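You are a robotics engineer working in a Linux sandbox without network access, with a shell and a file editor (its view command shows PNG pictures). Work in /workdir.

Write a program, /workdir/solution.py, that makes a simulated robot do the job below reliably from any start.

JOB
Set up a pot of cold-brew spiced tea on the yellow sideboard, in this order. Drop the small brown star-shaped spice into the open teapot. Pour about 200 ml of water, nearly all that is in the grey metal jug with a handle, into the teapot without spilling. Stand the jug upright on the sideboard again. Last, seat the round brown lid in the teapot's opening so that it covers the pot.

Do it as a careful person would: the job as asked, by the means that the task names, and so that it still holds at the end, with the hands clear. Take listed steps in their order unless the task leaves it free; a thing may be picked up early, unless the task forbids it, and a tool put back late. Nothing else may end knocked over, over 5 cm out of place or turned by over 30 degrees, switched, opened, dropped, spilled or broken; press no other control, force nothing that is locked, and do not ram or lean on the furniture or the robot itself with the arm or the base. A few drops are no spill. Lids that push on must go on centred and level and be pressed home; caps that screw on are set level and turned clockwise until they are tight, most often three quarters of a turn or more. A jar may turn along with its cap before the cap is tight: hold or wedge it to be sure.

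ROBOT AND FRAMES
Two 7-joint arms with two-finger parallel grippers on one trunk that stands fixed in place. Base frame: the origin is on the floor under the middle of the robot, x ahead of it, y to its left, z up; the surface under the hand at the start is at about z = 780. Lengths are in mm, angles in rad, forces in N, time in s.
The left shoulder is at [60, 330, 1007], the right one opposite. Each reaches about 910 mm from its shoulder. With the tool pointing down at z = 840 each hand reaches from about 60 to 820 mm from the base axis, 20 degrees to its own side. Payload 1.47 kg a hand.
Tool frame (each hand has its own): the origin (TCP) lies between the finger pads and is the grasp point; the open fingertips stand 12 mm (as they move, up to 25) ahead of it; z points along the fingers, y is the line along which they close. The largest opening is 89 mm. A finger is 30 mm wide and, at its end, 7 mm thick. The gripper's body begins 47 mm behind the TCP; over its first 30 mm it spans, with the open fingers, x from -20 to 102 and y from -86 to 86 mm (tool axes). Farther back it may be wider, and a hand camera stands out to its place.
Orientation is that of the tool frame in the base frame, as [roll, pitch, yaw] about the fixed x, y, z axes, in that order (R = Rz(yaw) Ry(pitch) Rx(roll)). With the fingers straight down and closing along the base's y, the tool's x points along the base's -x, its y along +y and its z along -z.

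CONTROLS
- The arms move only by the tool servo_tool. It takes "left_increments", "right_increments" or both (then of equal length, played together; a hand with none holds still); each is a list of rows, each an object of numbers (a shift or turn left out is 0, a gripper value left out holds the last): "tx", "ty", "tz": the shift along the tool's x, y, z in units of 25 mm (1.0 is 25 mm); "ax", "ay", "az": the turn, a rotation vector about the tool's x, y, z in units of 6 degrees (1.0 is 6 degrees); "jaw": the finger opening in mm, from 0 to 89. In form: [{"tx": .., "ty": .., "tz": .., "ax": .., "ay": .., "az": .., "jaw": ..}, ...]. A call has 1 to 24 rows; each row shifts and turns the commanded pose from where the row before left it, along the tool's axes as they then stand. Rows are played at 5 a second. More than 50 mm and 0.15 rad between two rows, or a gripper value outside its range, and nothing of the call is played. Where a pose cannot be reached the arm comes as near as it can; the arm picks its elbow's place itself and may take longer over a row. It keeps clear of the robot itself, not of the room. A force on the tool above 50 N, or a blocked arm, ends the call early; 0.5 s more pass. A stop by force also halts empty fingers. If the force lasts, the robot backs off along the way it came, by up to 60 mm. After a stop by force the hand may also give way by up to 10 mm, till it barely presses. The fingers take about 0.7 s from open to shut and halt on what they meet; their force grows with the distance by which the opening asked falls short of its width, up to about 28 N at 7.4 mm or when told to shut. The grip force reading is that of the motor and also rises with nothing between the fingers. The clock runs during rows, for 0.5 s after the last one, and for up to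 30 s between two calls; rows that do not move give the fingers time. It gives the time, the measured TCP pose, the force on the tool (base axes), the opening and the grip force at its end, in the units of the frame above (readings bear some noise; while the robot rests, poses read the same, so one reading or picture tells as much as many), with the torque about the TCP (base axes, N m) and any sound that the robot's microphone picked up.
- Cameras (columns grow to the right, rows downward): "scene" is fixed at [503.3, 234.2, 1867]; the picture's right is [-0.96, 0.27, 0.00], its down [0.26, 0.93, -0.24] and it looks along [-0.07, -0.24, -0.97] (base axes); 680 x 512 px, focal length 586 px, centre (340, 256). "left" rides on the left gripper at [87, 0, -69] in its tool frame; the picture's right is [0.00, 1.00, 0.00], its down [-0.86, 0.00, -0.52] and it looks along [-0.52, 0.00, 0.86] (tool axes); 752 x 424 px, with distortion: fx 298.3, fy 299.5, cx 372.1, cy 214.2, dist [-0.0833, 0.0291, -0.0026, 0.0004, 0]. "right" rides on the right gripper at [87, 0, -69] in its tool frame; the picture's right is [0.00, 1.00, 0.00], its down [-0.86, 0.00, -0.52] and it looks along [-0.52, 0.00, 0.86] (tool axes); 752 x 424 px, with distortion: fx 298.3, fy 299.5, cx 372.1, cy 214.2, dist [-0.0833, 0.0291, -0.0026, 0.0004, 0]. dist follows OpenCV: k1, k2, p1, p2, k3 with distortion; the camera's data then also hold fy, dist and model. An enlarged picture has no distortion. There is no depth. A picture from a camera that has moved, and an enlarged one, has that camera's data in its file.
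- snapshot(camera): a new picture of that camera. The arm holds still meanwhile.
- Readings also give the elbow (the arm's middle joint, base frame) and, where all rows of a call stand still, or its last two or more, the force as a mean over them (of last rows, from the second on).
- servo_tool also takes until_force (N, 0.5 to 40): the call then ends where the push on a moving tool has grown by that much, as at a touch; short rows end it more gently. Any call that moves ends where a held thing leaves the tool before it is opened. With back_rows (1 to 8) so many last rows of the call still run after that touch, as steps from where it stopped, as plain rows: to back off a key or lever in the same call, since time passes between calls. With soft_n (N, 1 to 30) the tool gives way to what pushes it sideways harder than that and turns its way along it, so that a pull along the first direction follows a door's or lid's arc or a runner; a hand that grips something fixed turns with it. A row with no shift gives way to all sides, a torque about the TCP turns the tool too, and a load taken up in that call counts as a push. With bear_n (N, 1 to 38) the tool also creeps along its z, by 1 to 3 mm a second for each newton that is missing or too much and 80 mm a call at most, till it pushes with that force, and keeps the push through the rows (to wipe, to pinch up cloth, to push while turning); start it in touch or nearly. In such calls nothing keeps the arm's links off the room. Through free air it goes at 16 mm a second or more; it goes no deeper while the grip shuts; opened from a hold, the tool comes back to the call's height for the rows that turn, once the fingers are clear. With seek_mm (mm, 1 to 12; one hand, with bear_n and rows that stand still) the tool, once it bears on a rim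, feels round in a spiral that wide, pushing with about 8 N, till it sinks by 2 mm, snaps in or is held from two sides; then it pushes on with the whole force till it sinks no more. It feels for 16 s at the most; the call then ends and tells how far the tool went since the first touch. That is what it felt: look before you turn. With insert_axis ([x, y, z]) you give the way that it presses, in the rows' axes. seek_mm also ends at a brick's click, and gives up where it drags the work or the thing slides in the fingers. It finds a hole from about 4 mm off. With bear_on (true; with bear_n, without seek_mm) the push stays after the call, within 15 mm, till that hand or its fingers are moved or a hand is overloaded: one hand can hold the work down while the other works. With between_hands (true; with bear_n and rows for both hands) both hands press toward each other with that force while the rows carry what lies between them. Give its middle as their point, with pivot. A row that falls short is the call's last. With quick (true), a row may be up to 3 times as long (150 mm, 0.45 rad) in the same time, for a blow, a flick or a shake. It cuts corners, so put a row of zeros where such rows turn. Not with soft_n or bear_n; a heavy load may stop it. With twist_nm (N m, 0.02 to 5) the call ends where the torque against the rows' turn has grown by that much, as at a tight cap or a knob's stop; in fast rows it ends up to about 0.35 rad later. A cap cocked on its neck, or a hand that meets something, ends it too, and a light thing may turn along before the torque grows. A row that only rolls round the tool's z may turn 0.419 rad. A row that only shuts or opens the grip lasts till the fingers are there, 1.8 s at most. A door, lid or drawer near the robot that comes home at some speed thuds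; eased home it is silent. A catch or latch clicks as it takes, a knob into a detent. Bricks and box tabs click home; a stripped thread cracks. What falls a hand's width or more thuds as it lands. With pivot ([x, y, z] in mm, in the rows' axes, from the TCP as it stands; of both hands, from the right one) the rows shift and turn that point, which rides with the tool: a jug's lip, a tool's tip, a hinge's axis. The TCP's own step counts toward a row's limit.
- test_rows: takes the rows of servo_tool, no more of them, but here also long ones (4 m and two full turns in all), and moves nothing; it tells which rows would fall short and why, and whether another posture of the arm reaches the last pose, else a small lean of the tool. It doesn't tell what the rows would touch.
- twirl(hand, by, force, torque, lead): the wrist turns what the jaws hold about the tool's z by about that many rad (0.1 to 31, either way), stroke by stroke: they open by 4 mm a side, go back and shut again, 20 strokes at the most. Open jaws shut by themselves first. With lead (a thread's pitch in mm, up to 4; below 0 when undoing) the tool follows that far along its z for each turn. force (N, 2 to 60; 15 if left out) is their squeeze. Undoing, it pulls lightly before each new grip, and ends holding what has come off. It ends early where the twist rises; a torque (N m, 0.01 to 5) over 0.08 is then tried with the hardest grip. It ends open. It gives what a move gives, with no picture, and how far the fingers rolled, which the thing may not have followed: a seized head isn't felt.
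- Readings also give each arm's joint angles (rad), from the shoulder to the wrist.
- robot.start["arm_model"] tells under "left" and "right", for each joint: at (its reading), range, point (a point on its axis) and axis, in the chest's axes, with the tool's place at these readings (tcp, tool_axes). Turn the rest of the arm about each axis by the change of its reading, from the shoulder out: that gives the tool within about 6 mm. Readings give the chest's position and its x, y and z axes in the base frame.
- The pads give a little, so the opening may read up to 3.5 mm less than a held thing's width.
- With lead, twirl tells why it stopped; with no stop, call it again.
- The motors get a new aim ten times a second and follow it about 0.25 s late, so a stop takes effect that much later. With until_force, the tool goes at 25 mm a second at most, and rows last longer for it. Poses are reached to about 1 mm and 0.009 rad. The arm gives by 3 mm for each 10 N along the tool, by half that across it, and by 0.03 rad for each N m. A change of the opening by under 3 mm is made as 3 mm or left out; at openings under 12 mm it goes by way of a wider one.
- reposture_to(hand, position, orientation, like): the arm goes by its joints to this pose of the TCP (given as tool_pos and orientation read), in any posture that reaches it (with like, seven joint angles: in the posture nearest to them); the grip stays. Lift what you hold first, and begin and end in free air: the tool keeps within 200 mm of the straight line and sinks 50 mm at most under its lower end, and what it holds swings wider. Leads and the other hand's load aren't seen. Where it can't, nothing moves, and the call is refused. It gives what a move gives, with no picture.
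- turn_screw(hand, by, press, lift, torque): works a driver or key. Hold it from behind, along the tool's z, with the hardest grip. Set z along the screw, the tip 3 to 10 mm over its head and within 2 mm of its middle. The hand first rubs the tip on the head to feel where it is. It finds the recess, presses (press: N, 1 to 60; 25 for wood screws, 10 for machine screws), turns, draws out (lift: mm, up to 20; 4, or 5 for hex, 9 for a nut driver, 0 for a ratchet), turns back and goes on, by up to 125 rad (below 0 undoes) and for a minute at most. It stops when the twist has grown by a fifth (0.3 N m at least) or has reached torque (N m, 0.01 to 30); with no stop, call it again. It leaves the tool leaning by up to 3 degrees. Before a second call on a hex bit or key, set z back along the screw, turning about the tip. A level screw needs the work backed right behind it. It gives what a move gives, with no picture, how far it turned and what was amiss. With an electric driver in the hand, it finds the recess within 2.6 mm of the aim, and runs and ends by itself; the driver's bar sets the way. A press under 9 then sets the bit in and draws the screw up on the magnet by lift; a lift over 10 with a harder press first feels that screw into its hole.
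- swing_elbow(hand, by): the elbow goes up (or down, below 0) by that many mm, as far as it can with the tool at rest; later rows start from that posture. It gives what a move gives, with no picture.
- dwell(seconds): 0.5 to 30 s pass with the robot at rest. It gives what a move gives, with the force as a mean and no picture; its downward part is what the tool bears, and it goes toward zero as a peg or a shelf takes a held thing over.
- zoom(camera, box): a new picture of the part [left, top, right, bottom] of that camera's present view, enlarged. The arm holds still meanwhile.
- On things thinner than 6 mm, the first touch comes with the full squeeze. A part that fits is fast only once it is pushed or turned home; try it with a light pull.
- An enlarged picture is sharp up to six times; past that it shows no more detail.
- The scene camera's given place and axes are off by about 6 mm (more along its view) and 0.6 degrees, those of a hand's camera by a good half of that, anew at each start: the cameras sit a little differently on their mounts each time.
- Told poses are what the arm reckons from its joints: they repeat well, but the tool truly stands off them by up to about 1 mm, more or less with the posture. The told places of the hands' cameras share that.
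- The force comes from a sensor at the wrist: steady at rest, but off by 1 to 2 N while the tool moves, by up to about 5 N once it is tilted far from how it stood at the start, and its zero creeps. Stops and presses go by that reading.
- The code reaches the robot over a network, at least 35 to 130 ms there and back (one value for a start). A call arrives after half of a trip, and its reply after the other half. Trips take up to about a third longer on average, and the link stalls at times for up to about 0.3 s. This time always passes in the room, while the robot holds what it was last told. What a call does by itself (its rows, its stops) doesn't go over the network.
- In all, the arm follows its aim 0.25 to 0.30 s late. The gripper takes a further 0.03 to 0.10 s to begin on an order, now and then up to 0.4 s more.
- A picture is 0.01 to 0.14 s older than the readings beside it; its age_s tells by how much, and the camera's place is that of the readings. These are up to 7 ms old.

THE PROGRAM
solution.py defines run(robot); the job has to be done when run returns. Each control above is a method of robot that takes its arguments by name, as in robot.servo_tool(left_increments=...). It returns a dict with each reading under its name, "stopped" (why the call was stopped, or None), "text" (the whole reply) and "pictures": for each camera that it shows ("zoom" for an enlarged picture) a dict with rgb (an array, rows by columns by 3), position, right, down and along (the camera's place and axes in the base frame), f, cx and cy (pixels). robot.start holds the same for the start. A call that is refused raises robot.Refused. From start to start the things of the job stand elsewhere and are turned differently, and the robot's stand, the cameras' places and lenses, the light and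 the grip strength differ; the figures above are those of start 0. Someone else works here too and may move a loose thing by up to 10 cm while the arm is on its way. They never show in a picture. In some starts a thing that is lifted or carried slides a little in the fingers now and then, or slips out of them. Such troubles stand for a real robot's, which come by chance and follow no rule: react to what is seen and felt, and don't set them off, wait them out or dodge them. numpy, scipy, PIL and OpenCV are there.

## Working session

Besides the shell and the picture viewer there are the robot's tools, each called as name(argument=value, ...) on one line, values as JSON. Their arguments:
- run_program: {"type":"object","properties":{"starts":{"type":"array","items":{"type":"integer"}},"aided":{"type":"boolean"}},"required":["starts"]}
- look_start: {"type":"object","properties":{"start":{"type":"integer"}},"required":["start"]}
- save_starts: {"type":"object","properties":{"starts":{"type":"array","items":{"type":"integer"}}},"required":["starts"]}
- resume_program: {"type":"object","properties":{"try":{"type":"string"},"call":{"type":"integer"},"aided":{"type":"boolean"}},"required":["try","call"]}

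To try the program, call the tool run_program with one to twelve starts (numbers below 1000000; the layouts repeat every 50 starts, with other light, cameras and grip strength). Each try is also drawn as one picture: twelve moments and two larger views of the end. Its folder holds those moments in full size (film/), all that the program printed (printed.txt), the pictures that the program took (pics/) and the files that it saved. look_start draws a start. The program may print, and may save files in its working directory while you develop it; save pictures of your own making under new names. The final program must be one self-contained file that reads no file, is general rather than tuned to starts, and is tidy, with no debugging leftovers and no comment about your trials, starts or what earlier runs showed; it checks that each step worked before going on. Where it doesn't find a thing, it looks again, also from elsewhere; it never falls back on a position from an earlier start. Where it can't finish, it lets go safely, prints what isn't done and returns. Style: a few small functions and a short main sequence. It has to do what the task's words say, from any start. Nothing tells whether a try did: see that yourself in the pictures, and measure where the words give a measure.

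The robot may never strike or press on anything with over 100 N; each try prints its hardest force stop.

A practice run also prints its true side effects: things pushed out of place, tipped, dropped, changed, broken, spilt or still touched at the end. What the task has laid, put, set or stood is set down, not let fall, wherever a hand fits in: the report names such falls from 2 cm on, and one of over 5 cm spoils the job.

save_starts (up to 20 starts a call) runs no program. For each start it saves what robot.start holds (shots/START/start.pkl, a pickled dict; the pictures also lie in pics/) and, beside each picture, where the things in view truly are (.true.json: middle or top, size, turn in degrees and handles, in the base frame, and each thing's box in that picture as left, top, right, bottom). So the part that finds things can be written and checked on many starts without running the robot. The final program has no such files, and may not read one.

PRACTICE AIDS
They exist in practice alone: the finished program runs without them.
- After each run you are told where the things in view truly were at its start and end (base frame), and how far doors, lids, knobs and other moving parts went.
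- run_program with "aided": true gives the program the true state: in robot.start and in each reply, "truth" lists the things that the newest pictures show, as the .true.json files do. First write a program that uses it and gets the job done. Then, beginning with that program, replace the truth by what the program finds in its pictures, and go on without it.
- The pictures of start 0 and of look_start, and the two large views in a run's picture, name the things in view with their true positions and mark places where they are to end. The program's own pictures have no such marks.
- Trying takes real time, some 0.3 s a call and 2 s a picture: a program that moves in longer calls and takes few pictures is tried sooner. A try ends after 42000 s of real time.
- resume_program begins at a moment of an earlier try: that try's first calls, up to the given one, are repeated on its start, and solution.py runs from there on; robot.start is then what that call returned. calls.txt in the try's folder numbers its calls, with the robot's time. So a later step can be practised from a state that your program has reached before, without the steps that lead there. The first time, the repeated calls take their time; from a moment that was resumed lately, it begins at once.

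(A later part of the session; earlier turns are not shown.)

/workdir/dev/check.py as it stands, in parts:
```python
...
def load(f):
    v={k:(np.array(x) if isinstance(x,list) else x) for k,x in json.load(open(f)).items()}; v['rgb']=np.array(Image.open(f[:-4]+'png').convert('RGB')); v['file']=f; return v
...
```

View /tmp/a.png

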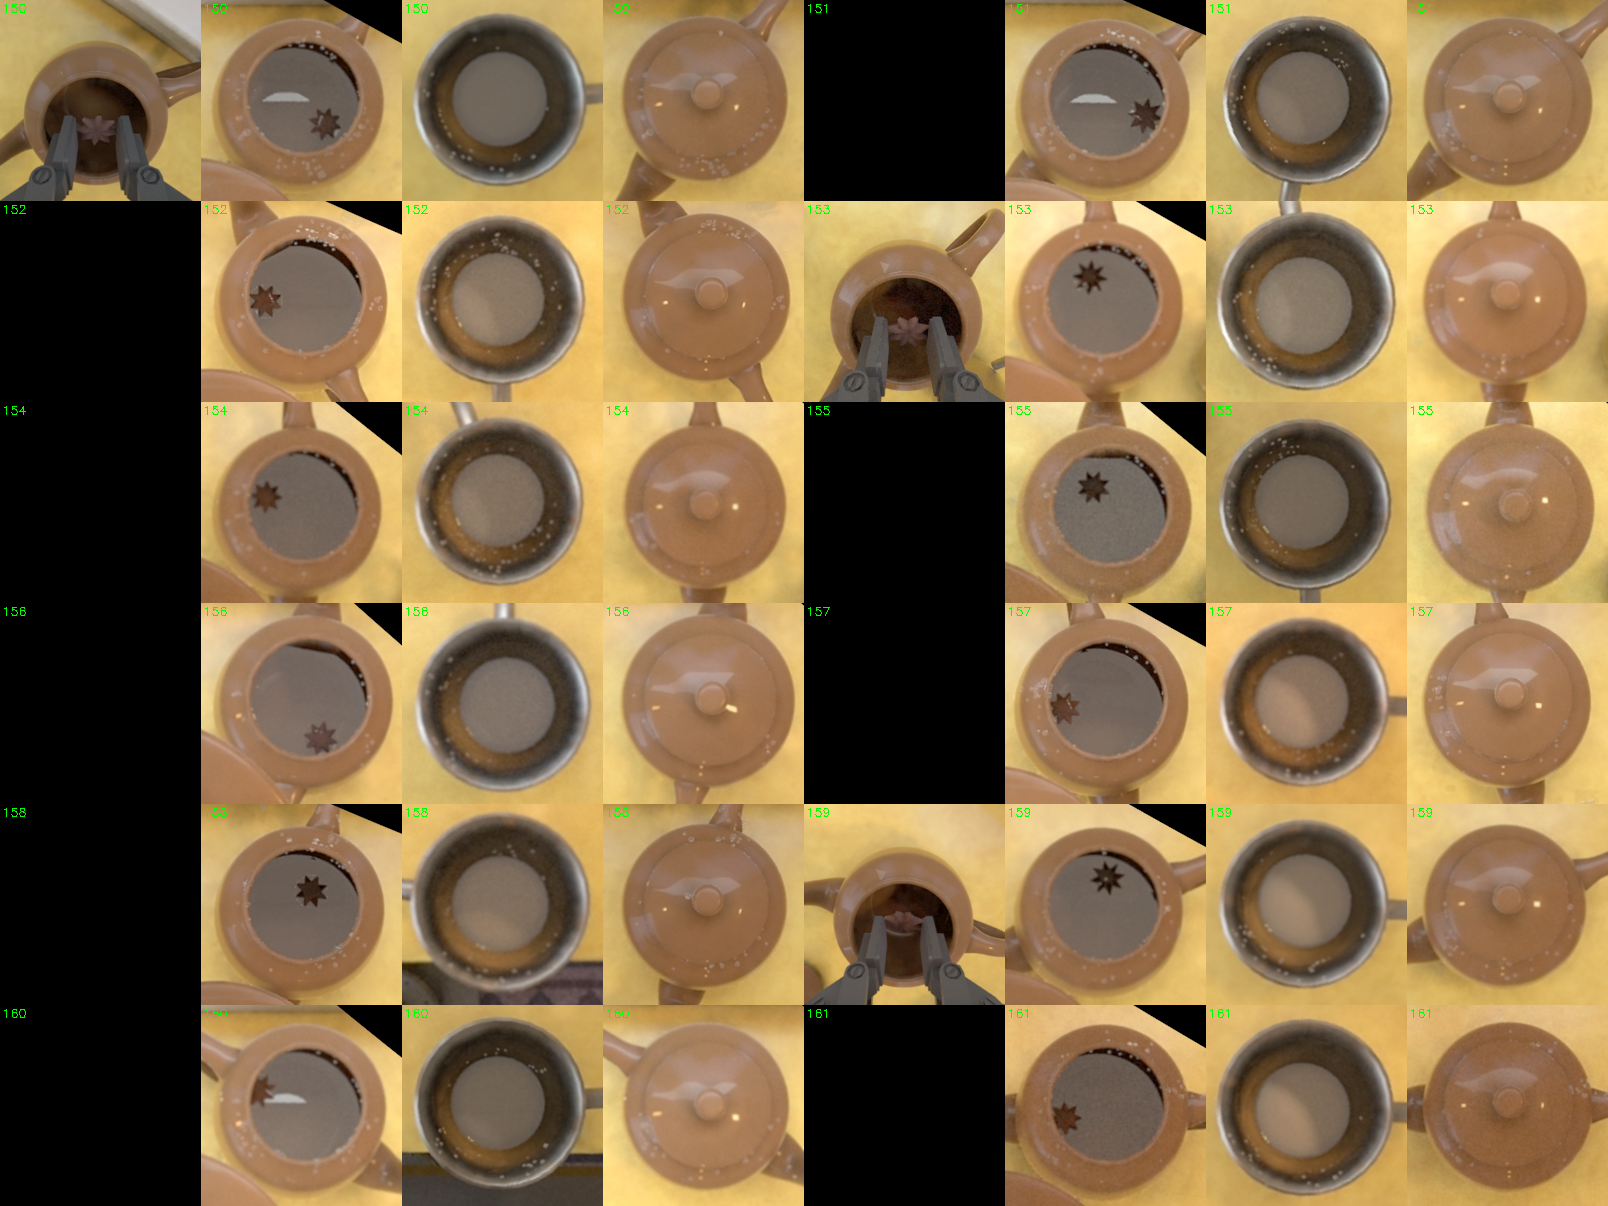

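run_program(starts=[162,163,164,165,166,167,168,169,170,171,172,173])

```text
start 162: the program ran to its end; ended at 334 s after 219 calls; force stops 0; side effects: none; picture: runs/053_start162/film.png
truly, at the start (base frame, mm): star anise middle [339.0, -101.0, 784.0], turned 118.0 degrees; teapot middle [623.0, 34.0, 839.0], turned 14.0 degrees; pewter jug middle [539.0, -193.0, 850.0], turned 8.0 degrees; yellow sideboard top top [555.0, 255.0, 780.0], turned -90.0 degrees; teapot lid middle [337.0, 142.0, 800.0], turned 17.0 degrees; parsley plant middle [500.0, 280.0, 889.0], turned -90.0 degrees; right buffet lamp middle [560.0, -420.0, 1180.0], turned 180.0 degrees
truly, at the end (base frame, mm): star anise middle [623.0, 57.0, 792.0], turned 102.0 degrees; teapot middle [623.0, 34.0, 839.0], turned 14.0 degrees; pewter jug middle [517.0, -170.0, 850.0], turned 15.0 degrees; yellow sideboard top top [555.0, 255.0, 780.0], turned -90.0 degrees; teapot lid middle [337.0, 142.0, 800.0], turned 17.0 degrees; parsley plant middle [500.0, 280.0, 889.0], turned -90.0 degrees; fruit bowl middle [480.0, 500.0, 816.0], turned -90.0 degrees; right buffet lamp middle [560.0, -420.0, 1180.0], turned 180.0 degrees; yellow sideboard ring drawer middle [461.0, -282.0, 664.0], slid to 0.0 (shut 0.0, open 323.0)
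truly, parts that move: yellow sideboard ring drawer slides from 0 (shut) to 323 (open) mm: 0 at the start, 0 to 0 on the way, 0 at the end
Trouble: the jug is not square in the fingers
Trouble: the jug is not square in the fingers
Trouble: the jug is not square in the fingers
Trouble: the jug is not square in the fingers
Trouble: the jug is not square in the fingers
Trouble: the jug is not square in the fingers
Not done: pouring the water and standing the jug up again; seating the lid

start 163: the program ran to its end; ended at 245 s after 132 calls; force stops 0; side effects: none; picture: runs/053_start163/film.png
truly, at the start (base frame, mm): star anise middle [370.0, 14.0, 784.0], turned 79.0 degrees; teapot middle [524.0, 64.0, 839.0], turned 94.0 degrees; pewter jug middle [563.0, -160.0, 850.0], turned 177.0 degrees; yellow sideboard top top [555.0, 255.0, 780.0], turned -90.0 degrees; teapot lid middle [371.0, 146.0, 800.0], turned 9.0 degrees; parsley plant middle [500.0, 280.0, 889.0], turned -90.0 degrees; right buffet lamp middle [560.0, -420.0, 1180.0], turned -180.0 degrees
truly, at the end (base frame, mm): teapot middle [524.0, 64.0, 839.0], turned 94.0 degrees; pewter jug middle [566.0, -158.0, 850.0], turned 175.0 degrees; yellow sideboard top top [555.0, 255.0, 780.0], turned -90.0 degrees; teapot lid middle [524.0, 68.0, 909.0], turned 56.0 degrees; parsley plant middle [500.0, 280.0, 889.0], turned -90.0 degrees; fruit bowl middle [480.0, 500.0, 816.0], turned -90.0 degrees; right buffet lamp middle [560.0, -420.0, 1180.0], turned -180.0 degrees; yellow sideboard ring drawer middle [461.0, -282.0, 664.0], slid to 0.0 (shut 0.0, open 323.0)
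truly, parts that move: yellow sideboard ring drawer slides from 0 (shut) to 323 (open) mm: 0 at the start, 0 to 0 on the way, 0 at the end

start 164: the program ran to its end; ended at 314 s after 181 calls; force stops 0; side effects: none; picture: runs/053_start164/film.png
truly, at the start (base frame, mm): star anise middle [297.0, 235.0, 784.0], turned -29.0 degrees; teapot middle [506.0, 70.0, 839.0], turned 0.0 degrees; pewter jug middle [485.0, -99.0, 850.0], turned -98.0 degrees; yellow sideboard top top [505.0, 355.0, 780.0], turned -90.0 degrees; teapot lid middle [553.0, 235.0, 800.0], turned -152.0 degrees; parsley plant middle [450.0, 380.0, 889.0], turned -90.0 degrees; right buffet lamp middle [510.0, -320.0, 1180.0], turned 180.0 degrees
truly, at the end (base frame, mm): teapot middle [507.0, 71.0, 839.0], turned 0.0 degrees; pewter jug middle [480.0, -95.0, 850.0], turned -101.0 degrees; yellow sideboard top top [505.0, 355.0, 780.0], turned -90.0 degrees; teapot lid middle [508.0, 70.0, 909.0], turned 177.0 degrees; parsley plant middle [450.0, 380.0, 889.0], turned -90.0 degrees; right buffet lamp middle [510.0, -320.0, 1180.0], turned 180.0 degrees; yellow sideboard ring drawer middle [411.0, -182.0, 664.0], slid to 0.0 (shut 0.0, open 323.0); fruit bowl middle [430.0, 600.0, 816.0], turned -90.0 degrees
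truly, parts that move: yellow sideboard ring drawer slides from 0 (shut) to 323 (open) mm: 0 at the start, 0 to 0 on the way, 0 at the end
Trouble: the lid is not square in the fingers
Trouble: stopped in row 9 (left hand): the held thing left the tool; the commanded pose is now the measured one

start 165: the program ran to its end; ended at 252 s after 157 calls; force stops 0; side effects: none; picture: runs/053_start165/film.png
truly, at the start (base frame, mm): star anise middle [311.0, -16.0, 784.0], turned 168.0 degrees; teapot middle [587.0, -72.0, 839.0], turned -128.0 degrees; pewter jug middle [298.0, -133.0, 850.0], turned 173.0 degrees; yellow sideboard top top [455.0, 305.0, 780.0], turned -90.0 degrees; teapot lid middle [374.0, 149.0, 800.0], turned -22.0 degrees; right buffet lamp middle [460.0, -370.0, 1180.0], turned 180.0 degrees; parsley plant middle [400.0, 330.0, 889.0], turned -90.0 degrees
truly, at the end (base frame, mm): teapot middle [587.0, -72.0, 839.0], turned -128.0 degrees; pewter jug middle [307.0, -105.0, 850.0], turned -112.0 degrees; teapot lid middle [585.0, -76.0, 909.0], turned -30.0 degrees; parsley plant middle [400.0, 330.0, 889.0], turned -90.0 degrees; right buffet lamp middle [460.0, -370.0, 1180.0], turned 180.0 degrees; fruit bowl middle [380.0, 550.0, 816.0], turned -90.0 degrees; yellow sideboard ring drawer middle [361.0, -232.0, 664.0], slid to 0.0 (shut 0.0, open 323.0); yellow sideboard linen drawer middle [362.0, 305.0, 664.0], slid to 0.0 (shut 0.0, open 323.0)
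truly, parts that move: yellow sideboard linen drawer slides from 0 (shut) to 323 (open) mm: 0 at the start, 0 to 0 on the way, 0 at the end; yellow sideboard ring drawer slides from 0 (shut) to 323 (open) mm: 0 at the start, 0 to 0 on the way, 0 at the end
Trouble: stopped in row 18 (right hand): the held thing left the tool; the commanded pose is now the measured one

start 166: the program ran to its end; ended at 275 s after 155 calls; force stops 0; side effects: none; picture: runs/053_start166/film.png
truly, at the start (base frame, mm): star anise middle [447.0, 179.0, 784.0], turned 98.0 degrees; teapot middle [645.0, 33.0, 839.0], turned -15.0 degrees; pewter jug middle [504.0, -154.0, 850.0], turned 169.0 degrees; yellow sideboard top top [555.0, 305.0, 780.0], turned -90.0 degrees; teapot lid middle [348.0, 283.0, 800.0], turned 106.0 degrees; right buffet lamp middle [560.0, -370.0, 1180.0], turned 180.0 degrees; parsley plant middle [500.0, 330.0, 889.0], turned -90.0 degrees
truly, at the end (base frame, mm): teapot middle [645.0, 33.0, 839.0], turned -15.0 degrees; pewter jug middle [507.0, -153.0, 850.0], turned 166.0 degrees; yellow sideboard top top [555.0, 305.0, 780.0], turned -90.0 degrees; teapot lid middle [648.0, 32.0, 909.0], turned 85.0 degrees; parsley plant middle [500.0, 330.0, 889.0], turned -90.0 degrees; right buffet lamp middle [560.0, -370.0, 1180.0], turned 180.0 degrees; fruit bowl middle [480.0, 550.0, 816.0], turned -90.0 degrees; yellow sideboard ring drawer middle [461.0, -232.0, 664.0], slid to 0.0 (shut 0.0, open 323.0)
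truly, parts that move: yellow sideboard ring drawer slides from 0 (shut) to 323 (open) mm: 0 at the start, 0 to 0 on the way, 0 at the end
Trouble: the lid is not square in the fingers

start 167: the program ran to its end; ended at 354 s after 223 calls; force stops 0; side effects: none; picture: runs/053_start167/film.png
truly, at the start (base frame, mm): star anise middle [394.0, 182.0, 784.0], turned -12.0 degrees; teapot middle [496.0, -74.0, 839.0], turned -90.0 degrees; pewter jug middle [270.0, -138.0, 850.0], turned -82.0 degrees; yellow sideboard top top [455.0, 255.0, 780.0], turned -90.0 degrees; teapot lid middle [246.0, 118.0, 800.0], turned -16.0 degrees; parsley plant middle [400.0, 280.0, 889.0], turned -90.0 degrees; right buffet lamp middle [460.0, -420.0, 1180.0], turned 180.0 degrees
truly, at the end (base frame, mm): teapot middle [496.0, -74.0, 839.0], turned -90.0 degrees; pewter jug middle [294.0, -127.0, 850.0], turned -91.0 degrees; yellow sideboard top top [455.0, 255.0, 780.0], turned -90.0 degrees; teapot lid middle [495.0, -76.0, 909.0], turned -5.0 degrees; parsley plant middle [400.0, 280.0, 889.0], turned -90.0 degrees; right buffet lamp middle [460.0, -420.0, 1180.0], turned 180.0 degrees; fruit bowl middle [380.0, 500.0, 816.0], turned -90.0 degrees
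truly, parts that move: yellow sideboard linen drawer slides from 0 (shut) to 323 (open) mm: 0 at the start, 0 to 0 on the way, 0 at the end
Trouble: stopped in row 3 (left hand): the held thing left the tool; the commanded pose is now the measured one
Trouble: the jug slid in the fingers
Trouble: the jug is not square in the fingers

start 168: the program ran to its end; ended at 229 s after 130 calls; force stops 0; side effects: none; picture: runs/053_start168/film.png
truly, at the start (base frame, mm): star anise middle [455.0, 259.0, 784.0], turned -45.0 degrees; teapot middle [574.0, 42.0, 839.0], turned 41.0 degrees; pewter jug middle [346.0, -42.0, 850.0], turned 5.0 degrees; yellow sideboard top top [505.0, 355.0, 780.0], turned -90.0 degrees; teapot lid middle [360.0, 169.0, 800.0], turned 97.0 degrees; right buffet lamp middle [510.0, -320.0, 1180.0], turned -180.0 degrees; parsley plant middle [450.0, 380.0, 889.0], turned -90.0 degrees
truly, at the end (base frame, mm): teapot middle [574.0, 42.0, 839.0], turned 41.0 degrees; pewter jug middle [342.0, -47.0, 850.0], turned 2.0 degrees; yellow sideboard top top [505.0, 355.0, 780.0], turned -90.0 degrees; teapot lid middle [579.0, 45.0, 909.0], turned 97.0 degrees; parsley plant middle [450.0, 380.0, 889.0], turned -90.0 degrees; right buffet lamp middle [510.0, -320.0, 1180.0], turned -180.0 degrees; yellow sideboard ring drawer middle [411.0, -182.0, 664.0], slid to 0.0 (shut 0.0, open 323.0); fruit bowl middle [430.0, 600.0, 816.0], turned -90.0 degrees
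truly, parts that move: yellow sideboard ring drawer slides from 0 (shut) to 323 (open) mm: 0 at the start, 0 to 0 on the way, 0 at the end; yellow sideboard linen drawer slides from 0 (shut) to 323 (open) mm: 0 at the start, 0 to 0 on the way, 0 at the end

start 169: the program ran to its end; ended at 228 s after 130 calls; force stops 0; side effects: none; picture: runs/053_start169/film.png
truly, at the start (base frame, mm): star anise middle [478.0, -83.0, 784.0], turned 100.0 degrees; teapot middle [550.0, 116.0, 839.0], turned 40.0 degrees; pewter jug middle [295.0, -240.0, 850.0], turned -88.0 degrees; yellow sideboard top top [505.0, 305.0, 780.0], turned -90.0 degrees; teapot lid middle [304.0, 78.0, 800.0], turned -153.0 degrees; parsley plant middle [450.0, 330.0, 889.0], turned -90.0 degrees; right buffet lamp middle [510.0, -370.0, 1180.0], turned 180.0 degrees
truly, at the end (base frame, mm): teapot middle [550.0, 116.0, 839.0], turned 40.0 degrees; pewter jug middle [290.0, -238.0, 850.0], turned -89.0 degrees; yellow sideboard top top [505.0, 305.0, 780.0], turned -90.0 degrees; teapot lid middle [554.0, 116.0, 909.0], turned -130.0 degrees; parsley plant middle [450.0, 330.0, 889.0], turned -90.0 degrees; right buffet lamp middle [510.0, -370.0, 1180.0], turned 180.0 degrees; fruit bowl middle [430.0, 550.0, 816.0], turned -90.0 degrees; yellow sideboard ring drawer middle [411.0, -232.0, 664.0], slid to 0.0 (shut 0.0, open 323.0)
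truly, parts that move: yellow sideboard ring drawer slides from 0 (shut) to 323 (open) mm: 0 at the start, 0 to 0 on the way, 0 at the end; yellow sideboard linen drawer slides from 0 (shut) to 323 (open) mm: 0 at the start, 0 to 0 on the way, 0 at the end

start 170: the program ran to its end; ended at 226 s after 131 calls; force stops 0; side effects: none; picture: runs/053_start170/film.png
truly, at the start (base frame, mm): star anise middle [361.0, -28.0, 784.0], turned -123.0 degrees; teapot middle [576.0, 30.0, 839.0], turned 94.0 degrees; pewter jug middle [537.0, -193.0, 850.0], turned 5.0 degrees; yellow sideboard top top [505.0, 255.0, 780.0], turned -90.0 degrees; teapot lid middle [353.0, 59.0, 800.0], turned -8.0 degrees; parsley plant middle [450.0, 280.0, 889.0], turned -90.0 degrees; right buffet lamp middle [510.0, -420.0, 1180.0], turned 180.0 degrees
truly, at the end (base frame, mm): teapot middle [576.0, 30.0, 839.0], turned 94.0 degrees; pewter jug middle [532.0, -189.0, 850.0], turned 7.0 degrees; yellow sideboard top top [505.0, 255.0, 780.0], turned -90.0 degrees; teapot lid middle [577.0, 34.0, 909.0], turned 4.0 degrees; parsley plant middle [450.0, 280.0, 889.0], turned -90.0 degrees; right buffet lamp middle [510.0, -420.0, 1180.0], turned 180.0 degrees; fruit bowl middle [430.0, 500.0, 816.0], turned -90.0 degrees; yellow sideboard ring drawer middle [411.0, -282.0, 664.0], slid to 0.0 (shut 0.0, open 323.0)
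truly, parts that move: yellow sideboard ring drawer slides from 0 (shut) to 323 (open) mm: 0 at the start, 0 to 0 on the way, 0 at the end

start 171: the program ran to its end; ended at 229 s after 131 calls; force stops 0; side effects: none; picture: runs/053_start171/film.png
truly, at the start (base frame, mm): star anise middle [288.0, 33.0, 784.0], turned 90.0 degrees; teapot middle [569.0, 82.0, 839.0], turned 105.0 degrees; pewter jug middle [313.0, -97.0, 850.0], turned -157.0 degrees; yellow sideboard top top [455.0, 355.0, 780.0], turned -90.0 degrees; teapot lid middle [391.0, 103.0, 800.0], turned -169.0 degrees; parsley plant middle [400.0, 380.0, 889.0], turned -90.0 degrees; right buffet lamp middle [460.0, -320.0, 1180.0], turned 180.0 degrees
truly, at the end (base frame, mm): teapot middle [569.0, 82.0, 839.0], turned 105.0 degrees; pewter jug middle [314.0, -93.0, 850.0], turned -162.0 degrees; yellow sideboard top top [455.0, 355.0, 780.0], turned -90.0 degrees; teapot lid middle [569.0, 86.0, 909.0], turned -135.0 degrees; right buffet lamp middle [460.0, -320.0, 1180.0], turned 180.0 degrees; parsley plant middle [400.0, 380.0, 889.0], turned -90.0 degrees; fruit bowl middle [380.0, 600.0, 816.0], turned -90.0 degrees
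truly, parts that move: yellow sideboard linen drawer slides from 0 (shut) to 323 (open) mm: 0 at the start, 0 to 0 on the way, 0 at the end; yellow sideboard ring drawer slides from 0 (shut) to 323 (open) mm: 0 at the start, 0 to 0 on the way, 0 at the end

start 172: the program ran to its end; ended at 254 s after 137 calls; force stops 0; side effects: none; picture: runs/053_start172/film.png
truly, at the start (base frame, mm): star anise middle [334.0, 97.0, 784.0], turned 122.0 degrees; teapot middle [568.0, 100.0, 839.0], turned -82.0 degrees; pewter jug middle [456.0, -156.0, 850.0], turned 19.0 degrees; yellow sideboard top top [505.0, 305.0, 780.0], turned -90.0 degrees; teapot lid middle [310.0, 205.0, 800.0], turned -140.0 degrees; parsley plant middle [450.0, 330.0, 889.0], turned -90.0 degrees
truly, at the end (base frame, mm): teapot middle [568.0, 100.0, 839.0], turned -82.0 degrees; pewter jug middle [452.0, -152.0, 850.0], turned 20.0 degrees; yellow sideboard top top [505.0, 305.0, 780.0], turned -90.0 degrees; teapot lid middle [568.0, 96.0, 909.0], turned -137.0 degrees; parsley plant middle [450.0, 330.0, 889.0], turned -90.0 degrees; right buffet lamp middle [510.0, -370.0, 1180.0], turned -180.0 degrees; fruit bowl middle [430.0, 550.0, 816.0], turned -90.0 degrees; yellow sideboard ring drawer middle [411.0, -232.0, 664.0], slid to 0.0 (shut 0.0, open 323.0)
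truly, parts that move: yellow sideboard ring drawer slides from 0 (shut) to 323 (open) mm: 0 at the start, 0 to 0 on the way, 0 at the end

start 173: the program ran to its end; ended at 236 s after 133 calls; force stops 0; side effects: none; picture: runs/053_start173/film.png
truly, at the start (base frame, mm): star anise middle [340.0, -38.0, 784.0], turned -105.0 degrees; teapot middle [613.0, 98.0, 839.0], turned 171.0 degrees; pewter jug middle [436.0, -208.0, 850.0], turned -179.0 degrees; yellow sideboard top top [555.0, 255.0, 780.0], turned -90.0 degrees; teapot lid middle [357.0, 174.0, 800.0], turned 98.0 degrees; parsley plant middle [500.0, 280.0, 889.0], turned -90.0 degrees
truly, at the end (base frame, mm): teapot middle [613.0, 98.0, 839.0], turned 171.0 degrees; pewter jug middle [444.0, -208.0, 850.0], turned -178.0 degrees; yellow sideboard top top [555.0, 255.0, 780.0], turned -90.0 degrees; teapot lid middle [609.0, 99.0, 909.0], turned 118.0 degrees; parsley plant middle [500.0, 280.0, 889.0], turned -90.0 degrees; fruit bowl middle [480.0, 500.0, 816.0], turned -90.0 degrees; right buffet lamp middle [560.0, -420.0, 1180.0], turned 180.0 degrees; yellow sideboard ring drawer middle [461.0, -282.0, 664.0], slid to 0.0 (shut 0.0, open 323.0)
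truly, parts that move: yellow sideboard ring drawer slides from 0 (shut) to 323 (open) mm: 0 at the start, 0 to 0 on the way, 0 at the end; yellow sideboard linen drawer slides from 0 (shut) to 323 (open) mm: 0 at the start, 0 to 0 on the way, 0 at the end
```

```bash
cd /workdir && cat > dev/pk.py <<'E'
import sys,json,glob,numpy as np,cv2
from PIL import Image
ims=[]
for f in sys.argv[1:]:
    im=cv2.resize(np.array(Image.open(f).convert('RGB')),None,fx=.72,fy=.72,interpolation=cv2.INTER_AREA)
    cv2.putText(im,f.replace('runs/','').replace('/pics',''),(5,15),0,0.5,(0,255,0),1); ims.append(im)
while len(ims)%3: ims.append(np.zeros_like(ims[0]))
Image.fromarray(np.vstack([np.hstack(ims[i:i+3]) for i in range(0,len(ims),3)])).save('/tmp/a.png')
E
for s in 162 165 167; do echo $s; for f in runs/053_start$s/pics/*right.json; do python3 -c "
import json,sys;v=json.load(open('$f'));z=v['position'][2]
if z<1125: print('$f'[-14:-11],round(z),end='; ')"; done; echo; done; sed -n 60,90p runs/053_start162/calls.txt | cut -c1-200
```

```text
162
023 1026; 027 949; 045 1011; 084 1069; 088 1026; 093 952; 118 1069; 121 1026; 126 951; 150 1068; 153 1026; 158 952; 181 1068; 185 1026; 189 951; 212 1069; 215 1027; 220 952; 243 1069; 246 1026; 250 951; 
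165
023 1012; 026 936; 045 1011; 084 1069; 087 1026; 092 952; 115 1068; 118 1026; 123 952; 127 1118; 129 1117; 130 1117; 132 1068; 149 1068; 
167
120 1069; 124 1026; 128 952; 132 1119; 156 1069; 159 1027; 164 950; 167 1117; 191 1068; 194 1025; 198 952; 202 1117; 204 1116; 205 1116; 207 1070; 222 1068; 
60 98.3 s servo_tool
61 100.4 s reposture_to
62 100.5 s snapshot
63 102.6 s reposture_to
64 104.0 s servo_tool
65 106.7 s reposture_to
66 107.5 s servo_tool
67 107.6 s snapshot
68 108.6 s servo_tool
69 111.0 s servo_tool
70 111.0 s snapshot
71 112.0 s servo_tool
72 115.7 s servo_tool
73 116.9 s servo_tool
74 117.0 s snapshot
75 117.9 s servo_tool
76 119.1 s servo_tool
77 120.3 s servo_tool
78 122.0 s servo_tool
79 124.7 s reposture_to
80 125.6 s servo_tool
81 128.1 s reposture_to
82 128.2 s snapshot
83 130.8 s reposture_to
84 132.7 s servo_tool
85 134.6 s reposture_to
86 134.7 s snapshot
87 136.6 s reposture_to
88 139.3 s servo_tool
89 141.5 s reposture_to
90 141.6 s snapshot
```

```bash
cd /workdir && python3 dev/pk.py runs/053_start162/pics/{093,126,250}_right.png runs/053_start165/pics/{092,123,127}_right.png runs/053_start167/pics/{128,132,164,167,198,202}_right.png
```

```text
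(no output)
```

View /tmp/a.png

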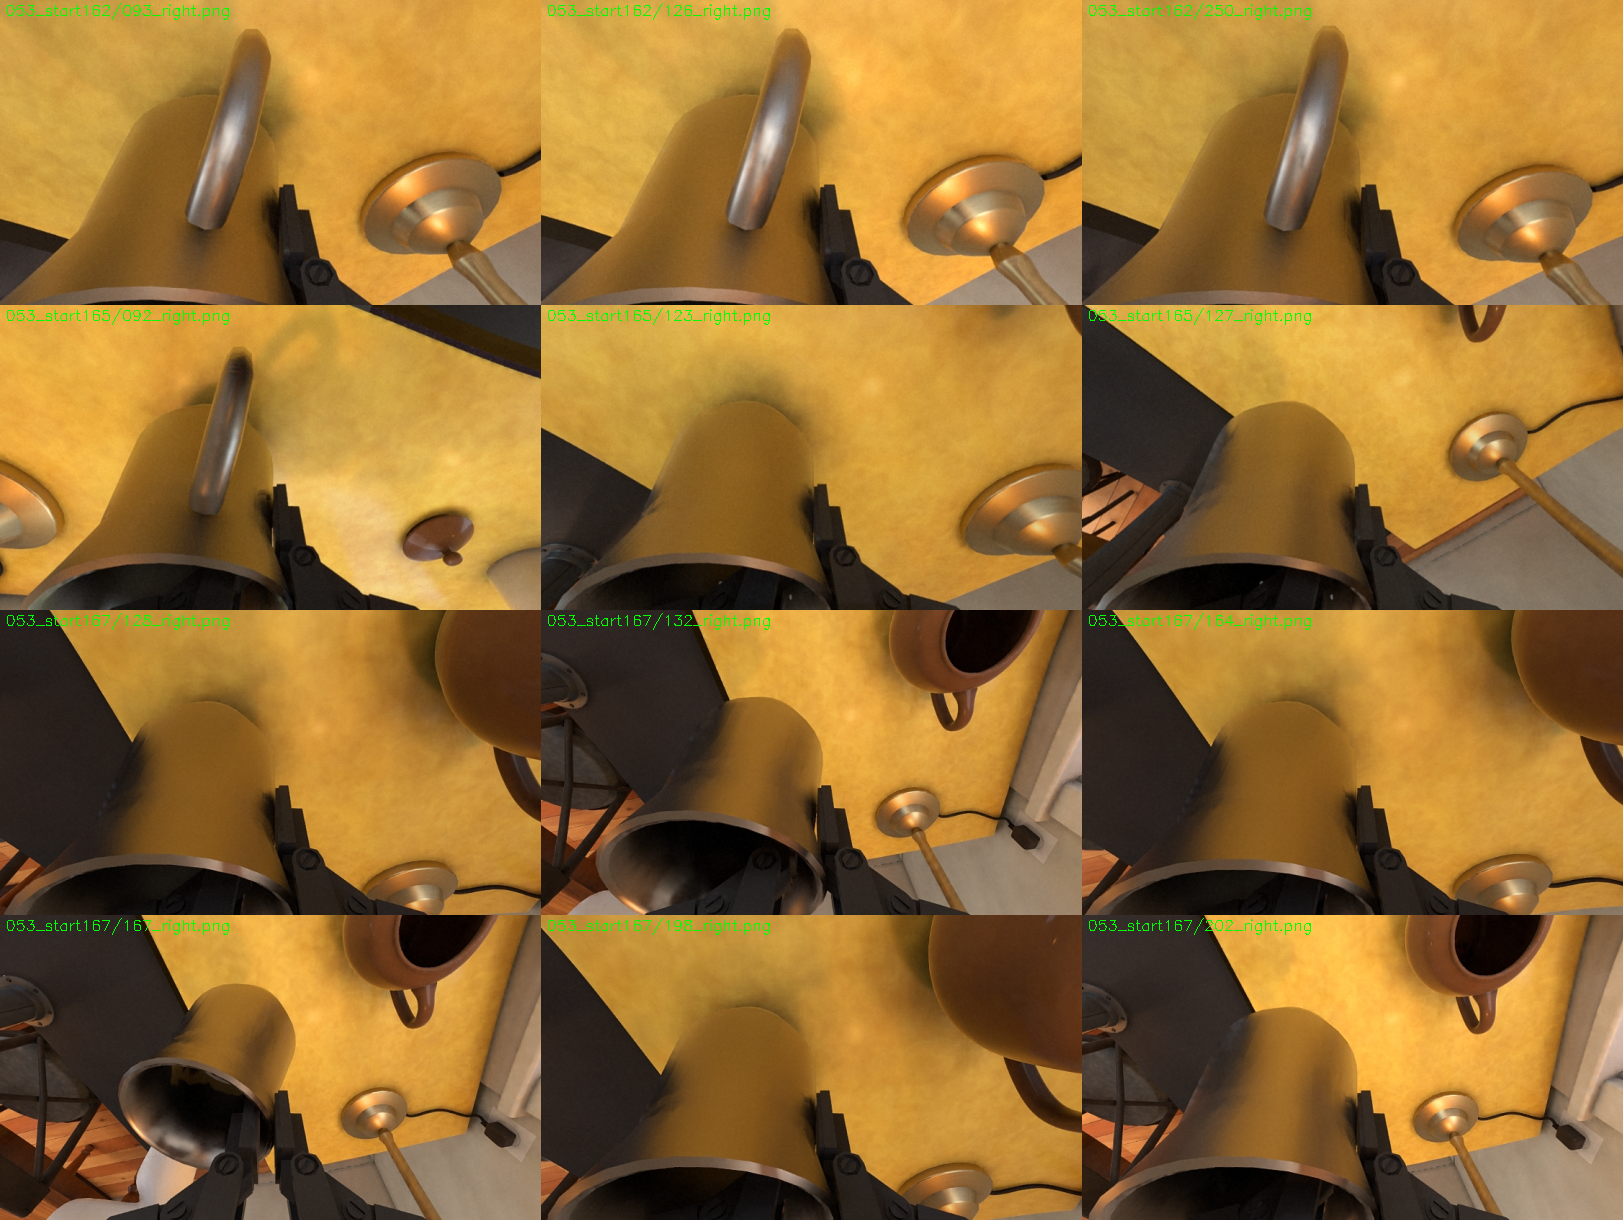

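```bash
cd /workdir && cat dev/exp_lift.py dev/exp_cycle.py dev/exp_deep.py; ls runs | sed -n '/^03[5-9]/p;/^04[0-3]/p;/^04[679]/p' | tr '\n' ' '; for r in runs/03[89]_* runs/04[0-3]_*; do echo "== $r"; tail -12 $r/printed.txt | cut -c1-130; done | head -120
```

```text
def run(robot):
    hand = Hand.__new__(Hand); hand.robot, hand.name, hand.state, hand.side = robot, 'right', robot.start, -1
    hand.shoulder = np.array([60, -330, 1007.])
    def show(tag):
        r = robot.snapshot(camera='right'); T = {t['name']: t for t in r['truth']}; j = T.get('pewter jug')
        print(tag, hand.state['t'], hand.pose()[0], 'w', hand.width(), hand.read('gripper_force'), hand.read('contact_force'), j and (j['centre'], j['tilt']), hand.state['stopped'], hand.state.get('sound'))
    show('start')
    for k in range(16):
        p, t = hand.pose()
        hand.play(hand.rows([(p + 6 * UP, t)], 7))
        show(k)
        if hand.state['stopped']: break
    hand.weigh(1); show('later')
np.set_printoptions(precision=1, suppress=True, linewidth=200)

DEPTH, CYCLES = 38, 8
np.set_printoptions(precision=1, suppress=True, linewidth=200)
def run(robot):
    hands = [Hand(robot, "left"), Hand(robot, "right")]; hand = hands[1]
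    def jug(r):
        T = {t['name']: t for t in r['truth']}; return T.get('pewter jug')
    j = jug(robot.start)
    for h in hands: h.park()
    for k in range(CYCLES):
        rim = at_height(np.array(j['centre']) - 23.5 * toward(j['yaw']), 921)
        place, turn = best_pinch(hand, {'jug': (rim, j['yaw'])}); place[2] = 921 - DEPTH
        hand.jaw(36); hand.travel(at_height(place, 1000), turn); hand.go(at_height(place, 955), turn)
        if hand.lower(place[2], step=20, force=6): print('touch'); break
        hand.jaw(0)
        s = hand.play(hand.rows([(at_height(place, 1040), turn)], 5))
        j = jug(robot.snapshot(camera='right')); p, t = hand.pose()
        print(k, hand.state['t'], 'z', round(p[2] - place[2]), 'w', hand.width(), j and ((np.array(j['centre']) - p) @ axes(t), j['centre'], j['tilt']), s and s[:40])
        if hand.holds():
            hand.lower(place[2] - 16, step=5)
        hand.jaw(36); hand.rise(1040)
        j = jug(robot.snapshot(camera='right'))
        if not j or j['tilt'] > 5: print('over', j); break

DEPTH, ROWS = 38, 24
def run(robot):
    hand = Hand.__new__(Hand); hand.robot, hand.name, hand.state, hand.side = robot, 'right', robot.start, -1
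    hand.shoulder = np.array([60, -330, 1007.])
    def show(tag):
        r = robot.snapshot(camera='right'); T = {t['name']: t for t in r['truth']}; j = T.get('pewter jug'); p, t = hand.pose()
        print(tag, hand.state['t'], p, 'w', hand.width(), hand.read('gripper_force'), hand.read('contact_force'), j and (j['centre'], (np.array(j['centre']) - p) @ axes(t), j['yaw'], j['tilt']), hand.state['stopped'], hand.state.get('sound'))
    print(hand.lower(921 - DEPTH, step=20, force=6)); show('down')
    hand.jaw(0); show('shut')
    p, t = hand.pose()
    for k in range(6):
        hand.play(hand.rows([(p + 115 * UP, t)], 5)); show('up')
        if hand.state['stopped']: break
        hand.play(hand.rows([(p + 10 * UP, t)], 10)); 
        if hand.state['stopped']: show('down'); break
    hand.weigh(1); show('later')
np.set_printoptions(precision=1, suppress=True, linewidth=200)
035_start102 036_start102 037_start102 037_start103 037_start104 037_start105 037_start106 037_start107 037_start108 037_start109 038_start104 039_start104 040_start104 041_start104 042_start104 043_start102 043_start104 043_start108 043_start77 049_start113 049_start114 == runs/038_start104
False
down 106.9 [ 436.7 -210.6  882.9] w 36.0 0.1 [ 0.2 -0.1  0.2] ([433.0, -176.0, 850.0], array([ 16.5, -30.5,  33. ]), 12.0, 0) None
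shut 107.9 [ 436.3 -210.1  882.7] w 9.2 27.7 [-0.6  0.4  0.1] ([433.0, -174.0, 854.0], array([ 17.8, -31.8,  28.5]), 11.0, 7) None
up 113.2 [ 436.8 -210.1  996.9] w 0.0 22.2 [ 0.  -0.3 -0.1] ([446.0, -219.0, 850.0], array([  2.6,  12.3, 146.9]), 7.0, 0) stopped
later 114.8 [ 436.9 -210.2  996.9] w 0.0 22.4 [ 0.  -0.3 -0.1] ([446.0, -220.0, 850.0], array([  2.3,  13. , 146.9]), 6.0, 0) None
== runs/039_start104
False
down 106.9 [ 436.7 -210.6  882.9] w 36.0 0.1 [ 0.2 -0.1  0.2] ([433.0, -176.0, 850.0], array([ 16.5, -30.5,  33. ]), 12.0, 0) None
shut 108.3 [ 436.2 -210.1  882.8] w 8.8 27.7 [-0.4  1.5  0. ] ([433.0, -174.0, 854.0], array([ 17.8, -31.7,  28.7]), 11.0, 7) None
up 111.6 [ 437.3 -209.4  947.4] w 9.2 27.4 [ 0.4 -0.1 -6.9] ([433.0, -173.0, 918.0], array([ 17. , -32.5,  29.4]), 11.0, 7) None N
0 112.7 [ 437.  -210.3  956.9] w 9.2 28.3 [ 0.  -0.1 -6.8] ([433.0, -174.0, 928.0], array([ 17.2, -32.2,  28.9]), 11.0, 7) None No
1 113.7 [ 436.6 -209.6  966.5] w 9.2 27.6 [ 0.2  0.  -7. ] ([433.0, -173.0, 937.0], array([ 17.7, -32.2,  29.5]), 11.0, 7) None No
2 114.8 [ 436.8 -209.9  975.1] w 9.2 28.1 [ 0.1 -0.1 -7. ] ([433.0, -174.0, 946.0], array([ 17.2, -31.8,  29.1]), 11.0, 7) None No
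3 115.9 [ 437.3 -210.4  984.2] w 9.2 27.6 [ 0.1 -0.1 -6.9] ([434.0, -174.0, 955.0], array([ 17.9, -31.9,  29.2]), 11.0, 7) None No
4 117.0 [ 437.2 -209.8  994.7] w 9.2 27.7 [ 0.2 -0.1 -6.9] ([434.0, -173.0, 966.0], array([ 18.1, -32.2,  28.7]), 11.0, 7) None No
5 118.0 [ 437.  -210.4 1003.1] w 9.2 28.0 [ 0.2 -0.1 -6.9] ([434.0, -174.0, 974.0], array([ 18.1, -31.7,  29.1]), 11.0, 7) None No
6 119.1 [ 436.8 -210.1 1013.2] w 9.2 28.3 [ 0.2  0.1 -6.9] ([434.0, -174.0, 984.0], array([ 18.1, -31.4,  29.2]), 11.0, 7) None No
later 120.7 [ 436.8 -210.1 1013.1] w 9.2 27.8 [ 0.2  0.  -7. ] ([433.0, -174.0, 984.0], array([ 17.3, -31.9,  29.1]), 11.0, 7) Non
== runs/040_start104
False
down 106.9 [ 436.7 -210.6  882.9] w 36.0 0.1 [ 0.2 -0.1  0.2] ([433.0, -176.0, 850.0], array([ 16.5, -30.5,  33. ]), 12.0, 0) None
shut 108.3 [ 436.2 -210.1  882.8] w 8.8 27.7 [-0.4  1.5  0. ] ([433.0, -174.0, 854.0], array([ 17.8, -31.7,  28.7]), 11.0, 7) None
up 112.8 [ 436.8 -210.6  974.5] w 9.2 27.4 [ 0.  -0.2 -6.7] ([433.0, -174.0, 945.0], array([ 17.6, -32.3,  29.5]), 11.0, 7) None N
later 114.4 [ 436.9 -210.5  974.3] w 9.2 27.6 [ 0.  -0.2 -6.7] ([433.0, -174.0, 945.0], array([ 17.5, -32.3,  29.3]), 11.0, 7) Non
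== runs/041_start104
False
down 106.9 [ 436.7 -210.6  882.9] w 36.0 0.1 [ 0.2 -0.1  0.2] ([433.0, -176.0, 850.0], array([ 16.5, -30.5,  33. ]), 12.0, 0) None
shut 107.9 [ 436.3 -210.1  882.7] w 9.2 27.7 [-0.6  0.4  0.1] ([433.0, -174.0, 854.0], array([ 17.8, -31.8,  28.5]), 11.0, 7) None
up 113.4 [ 437.1 -210.   998.8] w 9.2 27.4 [ 0.1 -0.2 -6.8] ([434.0, -174.0, 970.0], array([ 17.8, -31.4,  28.8]), 11.0, 7) None N
later 115.0 [ 437.1 -209.9  998.6] w 9.2 27.6 [ 0.1 -0.2 -7. ] ([433.0, -174.0, 970.0], array([ 16.9, -31.9,  28.6]), 11.0, 7) Non
== runs/042_start104
False
down 106.9 [ 436.7 -210.6  882.9] w 36.0 0.1 [ 0.2 -0.1  0.2] ([433.0, -176.0, 850.0], array([ 16.5, -30.5,  33. ]), 12.0, 0) None
shut 108.3 [ 436.2 -210.1  882.8] w 8.8 27.7 [-0.4  1.5  0. ] ([433.0, -174.0, 854.0], array([ 17.8, -31.7,  28.7]), 11.0, 7) None
up 113.8 [ 437.1 -210.   998.6] w 7.6 27.3 [ 0.1 -0.2 -7. ] ([438.0, -187.0, 924.0], array([ 13.8, -18.8,  74.5]), 5.0, 9) None No
up 120.7 [ 429.1 -206.6  976.3] w 8.4 28.5 [ 0.2 -0.3 -6.8] ([429.0, -185.0, 914.0], array([ 13.3, -19. ,  61.7]), -2.0, 8) None N
up 127.2 [ 429.4 -206.4  976.3] w 8.4 27.7 [ 0.   0.  -6.9] ([429.0, -185.0, 915.0], array([ 13. , -19. ,  60.7]), -2.0, 8) None N
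up 133.9 [ 430.7 -206.7  978.6] w 8.0 28.0 [-0.1 -0.1 -6.7] ([433.0, -186.0, 914.0], array([ 14.5, -17.1,  64. ]), -2.0, 9) None N
up 140.4 [ 430.9 -205.6  976.3] w 8.0 27.8 [-0.1 -0.2 -6.9] ([431.0, -183.0, 915.0], array([ 14. , -19.7,  60.7]), -2.0, 7) None N
up 147.1 [ 431.5 -206.1  979.6] w 8.4 28.2 [ 0.1 -0.3 -7.2] ([433.0, -186.0, 917.0], array([ 13.6, -16.8,  62.1]), -2.0, 9) None N
later 151.1 [ 442.9 -212.6  912.2] w 8.8 28.0 [ -1.7 -10.   26.4] ([441.0, -187.0, 853.0], array([ 11.7, -21.6,  59.7]), -1.0, 5) 
== runs/043_start102
0 24.5 z 157 w 9.6 (array([-19.5, -33.5,  28.7]), [359.0, -156.0, 1011.0], 7) None
1 52.1 z 157 w 9.6 (array([-19.7, -34.4,  29.2]), [366.0, -150.0, 1011.0], 7) None
2 81.3 z 157 w 9.2 (array([-19.7, -33.6,  27.9]), [374.0, -144.0, 1012.0], 8) None
3 112.2 z 157 w 9.6 (array([ 18.8, -33.8,  29.5]), [381.0, -146.0, 1011.0], 7) None
4 144.9 z 156 w 9.2 (array([-17.8, -31.9,  30.3]), [386.0, -152.0, 1009.0], 7) None
5 172.3 z 157 w 9.6 (array([-19.7, -33.6,  29.1]), [396.0, -145.0, 1011.0], 7) None
6 199.9 z 160 w 9.2 (array([-19.9, -34. ,  26.9]), [405.0, -140.0, 1016.0], 8) None
7 231.4 z 156 w 9.6 (array([ 19.3, -33.8,  28.2]), [413.0, -143.0, 1011.0], 7) None
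== runs/043_start104
0 25.7 z 157 w 9.2 (array([ 19.8, -34.3,  27.9]), [428.0, -173.0, 1012.0], 8) None
1 53.6 z 157 w 9.2 (array([ 19. , -34.4,  28.1]), [417.0, -163.0, 1012.0], 8) None
2 81.5 z 157 w 9.6 (array([ 18.5, -34.4,  29.2]), [405.0, -157.0, 1011.0], 7) None
3 107.9 z 157 w 9.6 (array([ 19.5, -34.5,  28.8]), [392.0, -151.0, 1011.0], 7) None
4 134.4 z 157 w 9.6 (array([ 19.5, -33.9,  28.7]), [380.0, -148.0, 1011.0], 7) None
5 157.7 z 80 w 0.0 (array([  8.2,   4.8, 112.9]), [400.0, -167.0, 850.0], 0) stopped in row 16 (right hand): the held
6 176.1 z 157 w 9.6 (array([ 19.1, -34. ,  28.2]), [395.0, -167.0, 1012.0], 7) None
7 202.5 z 158 w 11.2 (array([ 18.9, -29.1,  50.8]), [389.0, -169.0, 990.0], 1) None
== runs/043_start108
0 24.2 z 157 w 9.7 (array([ 18.9, -34.2,  27.9]), [288.0, -259.0, 1012.0], 7) None
1 51.0 z 157 w 9.7 (array([ 18.7, -34. ,  30. ]), [278.0, -265.0, 1010.0], 7) None
2 78.0 z 157 w 9.7 (array([ 19.2, -33.4,  28.7]), [269.0, -273.0, 1011.0], 7) None
3 105.0 z 157 w 9.7 (array([ 18.6, -33.9,  28.6]), [260.0, -282.0, 1011.0], 7) None
4 132.1 z 158 w 10.8 (array([ 17.2, -28.1,  54.9]), [256.0, -291.0, 986.0], 3) None
5 157.7 z 157 w 9.7 (array([ 18.5, -33.5,  29.2]), [257.0, -298.0, 1011.0], 7) None
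6 184.4 z 157 w 9.7 (array([ 19.1, -34.4,  29.3]), [249.0, -309.0, 1011.0], 8) None
7 211.5 z 157 w 9.7 (array([ 18.7, -33.9,  29.4]), [246.0, -320.0, 1011.0], 7) None
== runs/043_start77
0 25.6 z 156 w 9.7 (array([ 19.4, -34.4,  28.6]), [393.0, 73.0, 1011.0], 7) None
1 57.3 z 157 w 9.2 (array([-19. , -34.2,  28.3]), [397.0, 74.0, 1012.0], 8) None
2 89.2 z 158 w 9.7 (array([ 17.9, -33.3,  30.6]), [405.0, 80.0, 1010.0], 7) None
3 121.5 z 156 w 9.7 (array([-19.9, -33.8,  27.7]), [414.0, 77.0, 1012.0], 8) None
4 149.3 z 157 w 9.7 (array([-19.1, -33.4,  28.4]), [419.0, 88.0, 1012.0], 8) None
5 181.2 z 157 w 9.7 (array([ 19.1, -33.9,  29.1]), [425.0, 90.0, 1011.0], 7) None
6 213.2 z 158 w 9.7 (array([-19.6, -32.9,  29.1]), [431.0, 91.0, 1012.0], 8) None
7 245.0 z 156 w 9.7 (array([ 19.6, -34.1,  29.4]), [437.0, 93.0, 1010.0], 8) None
```

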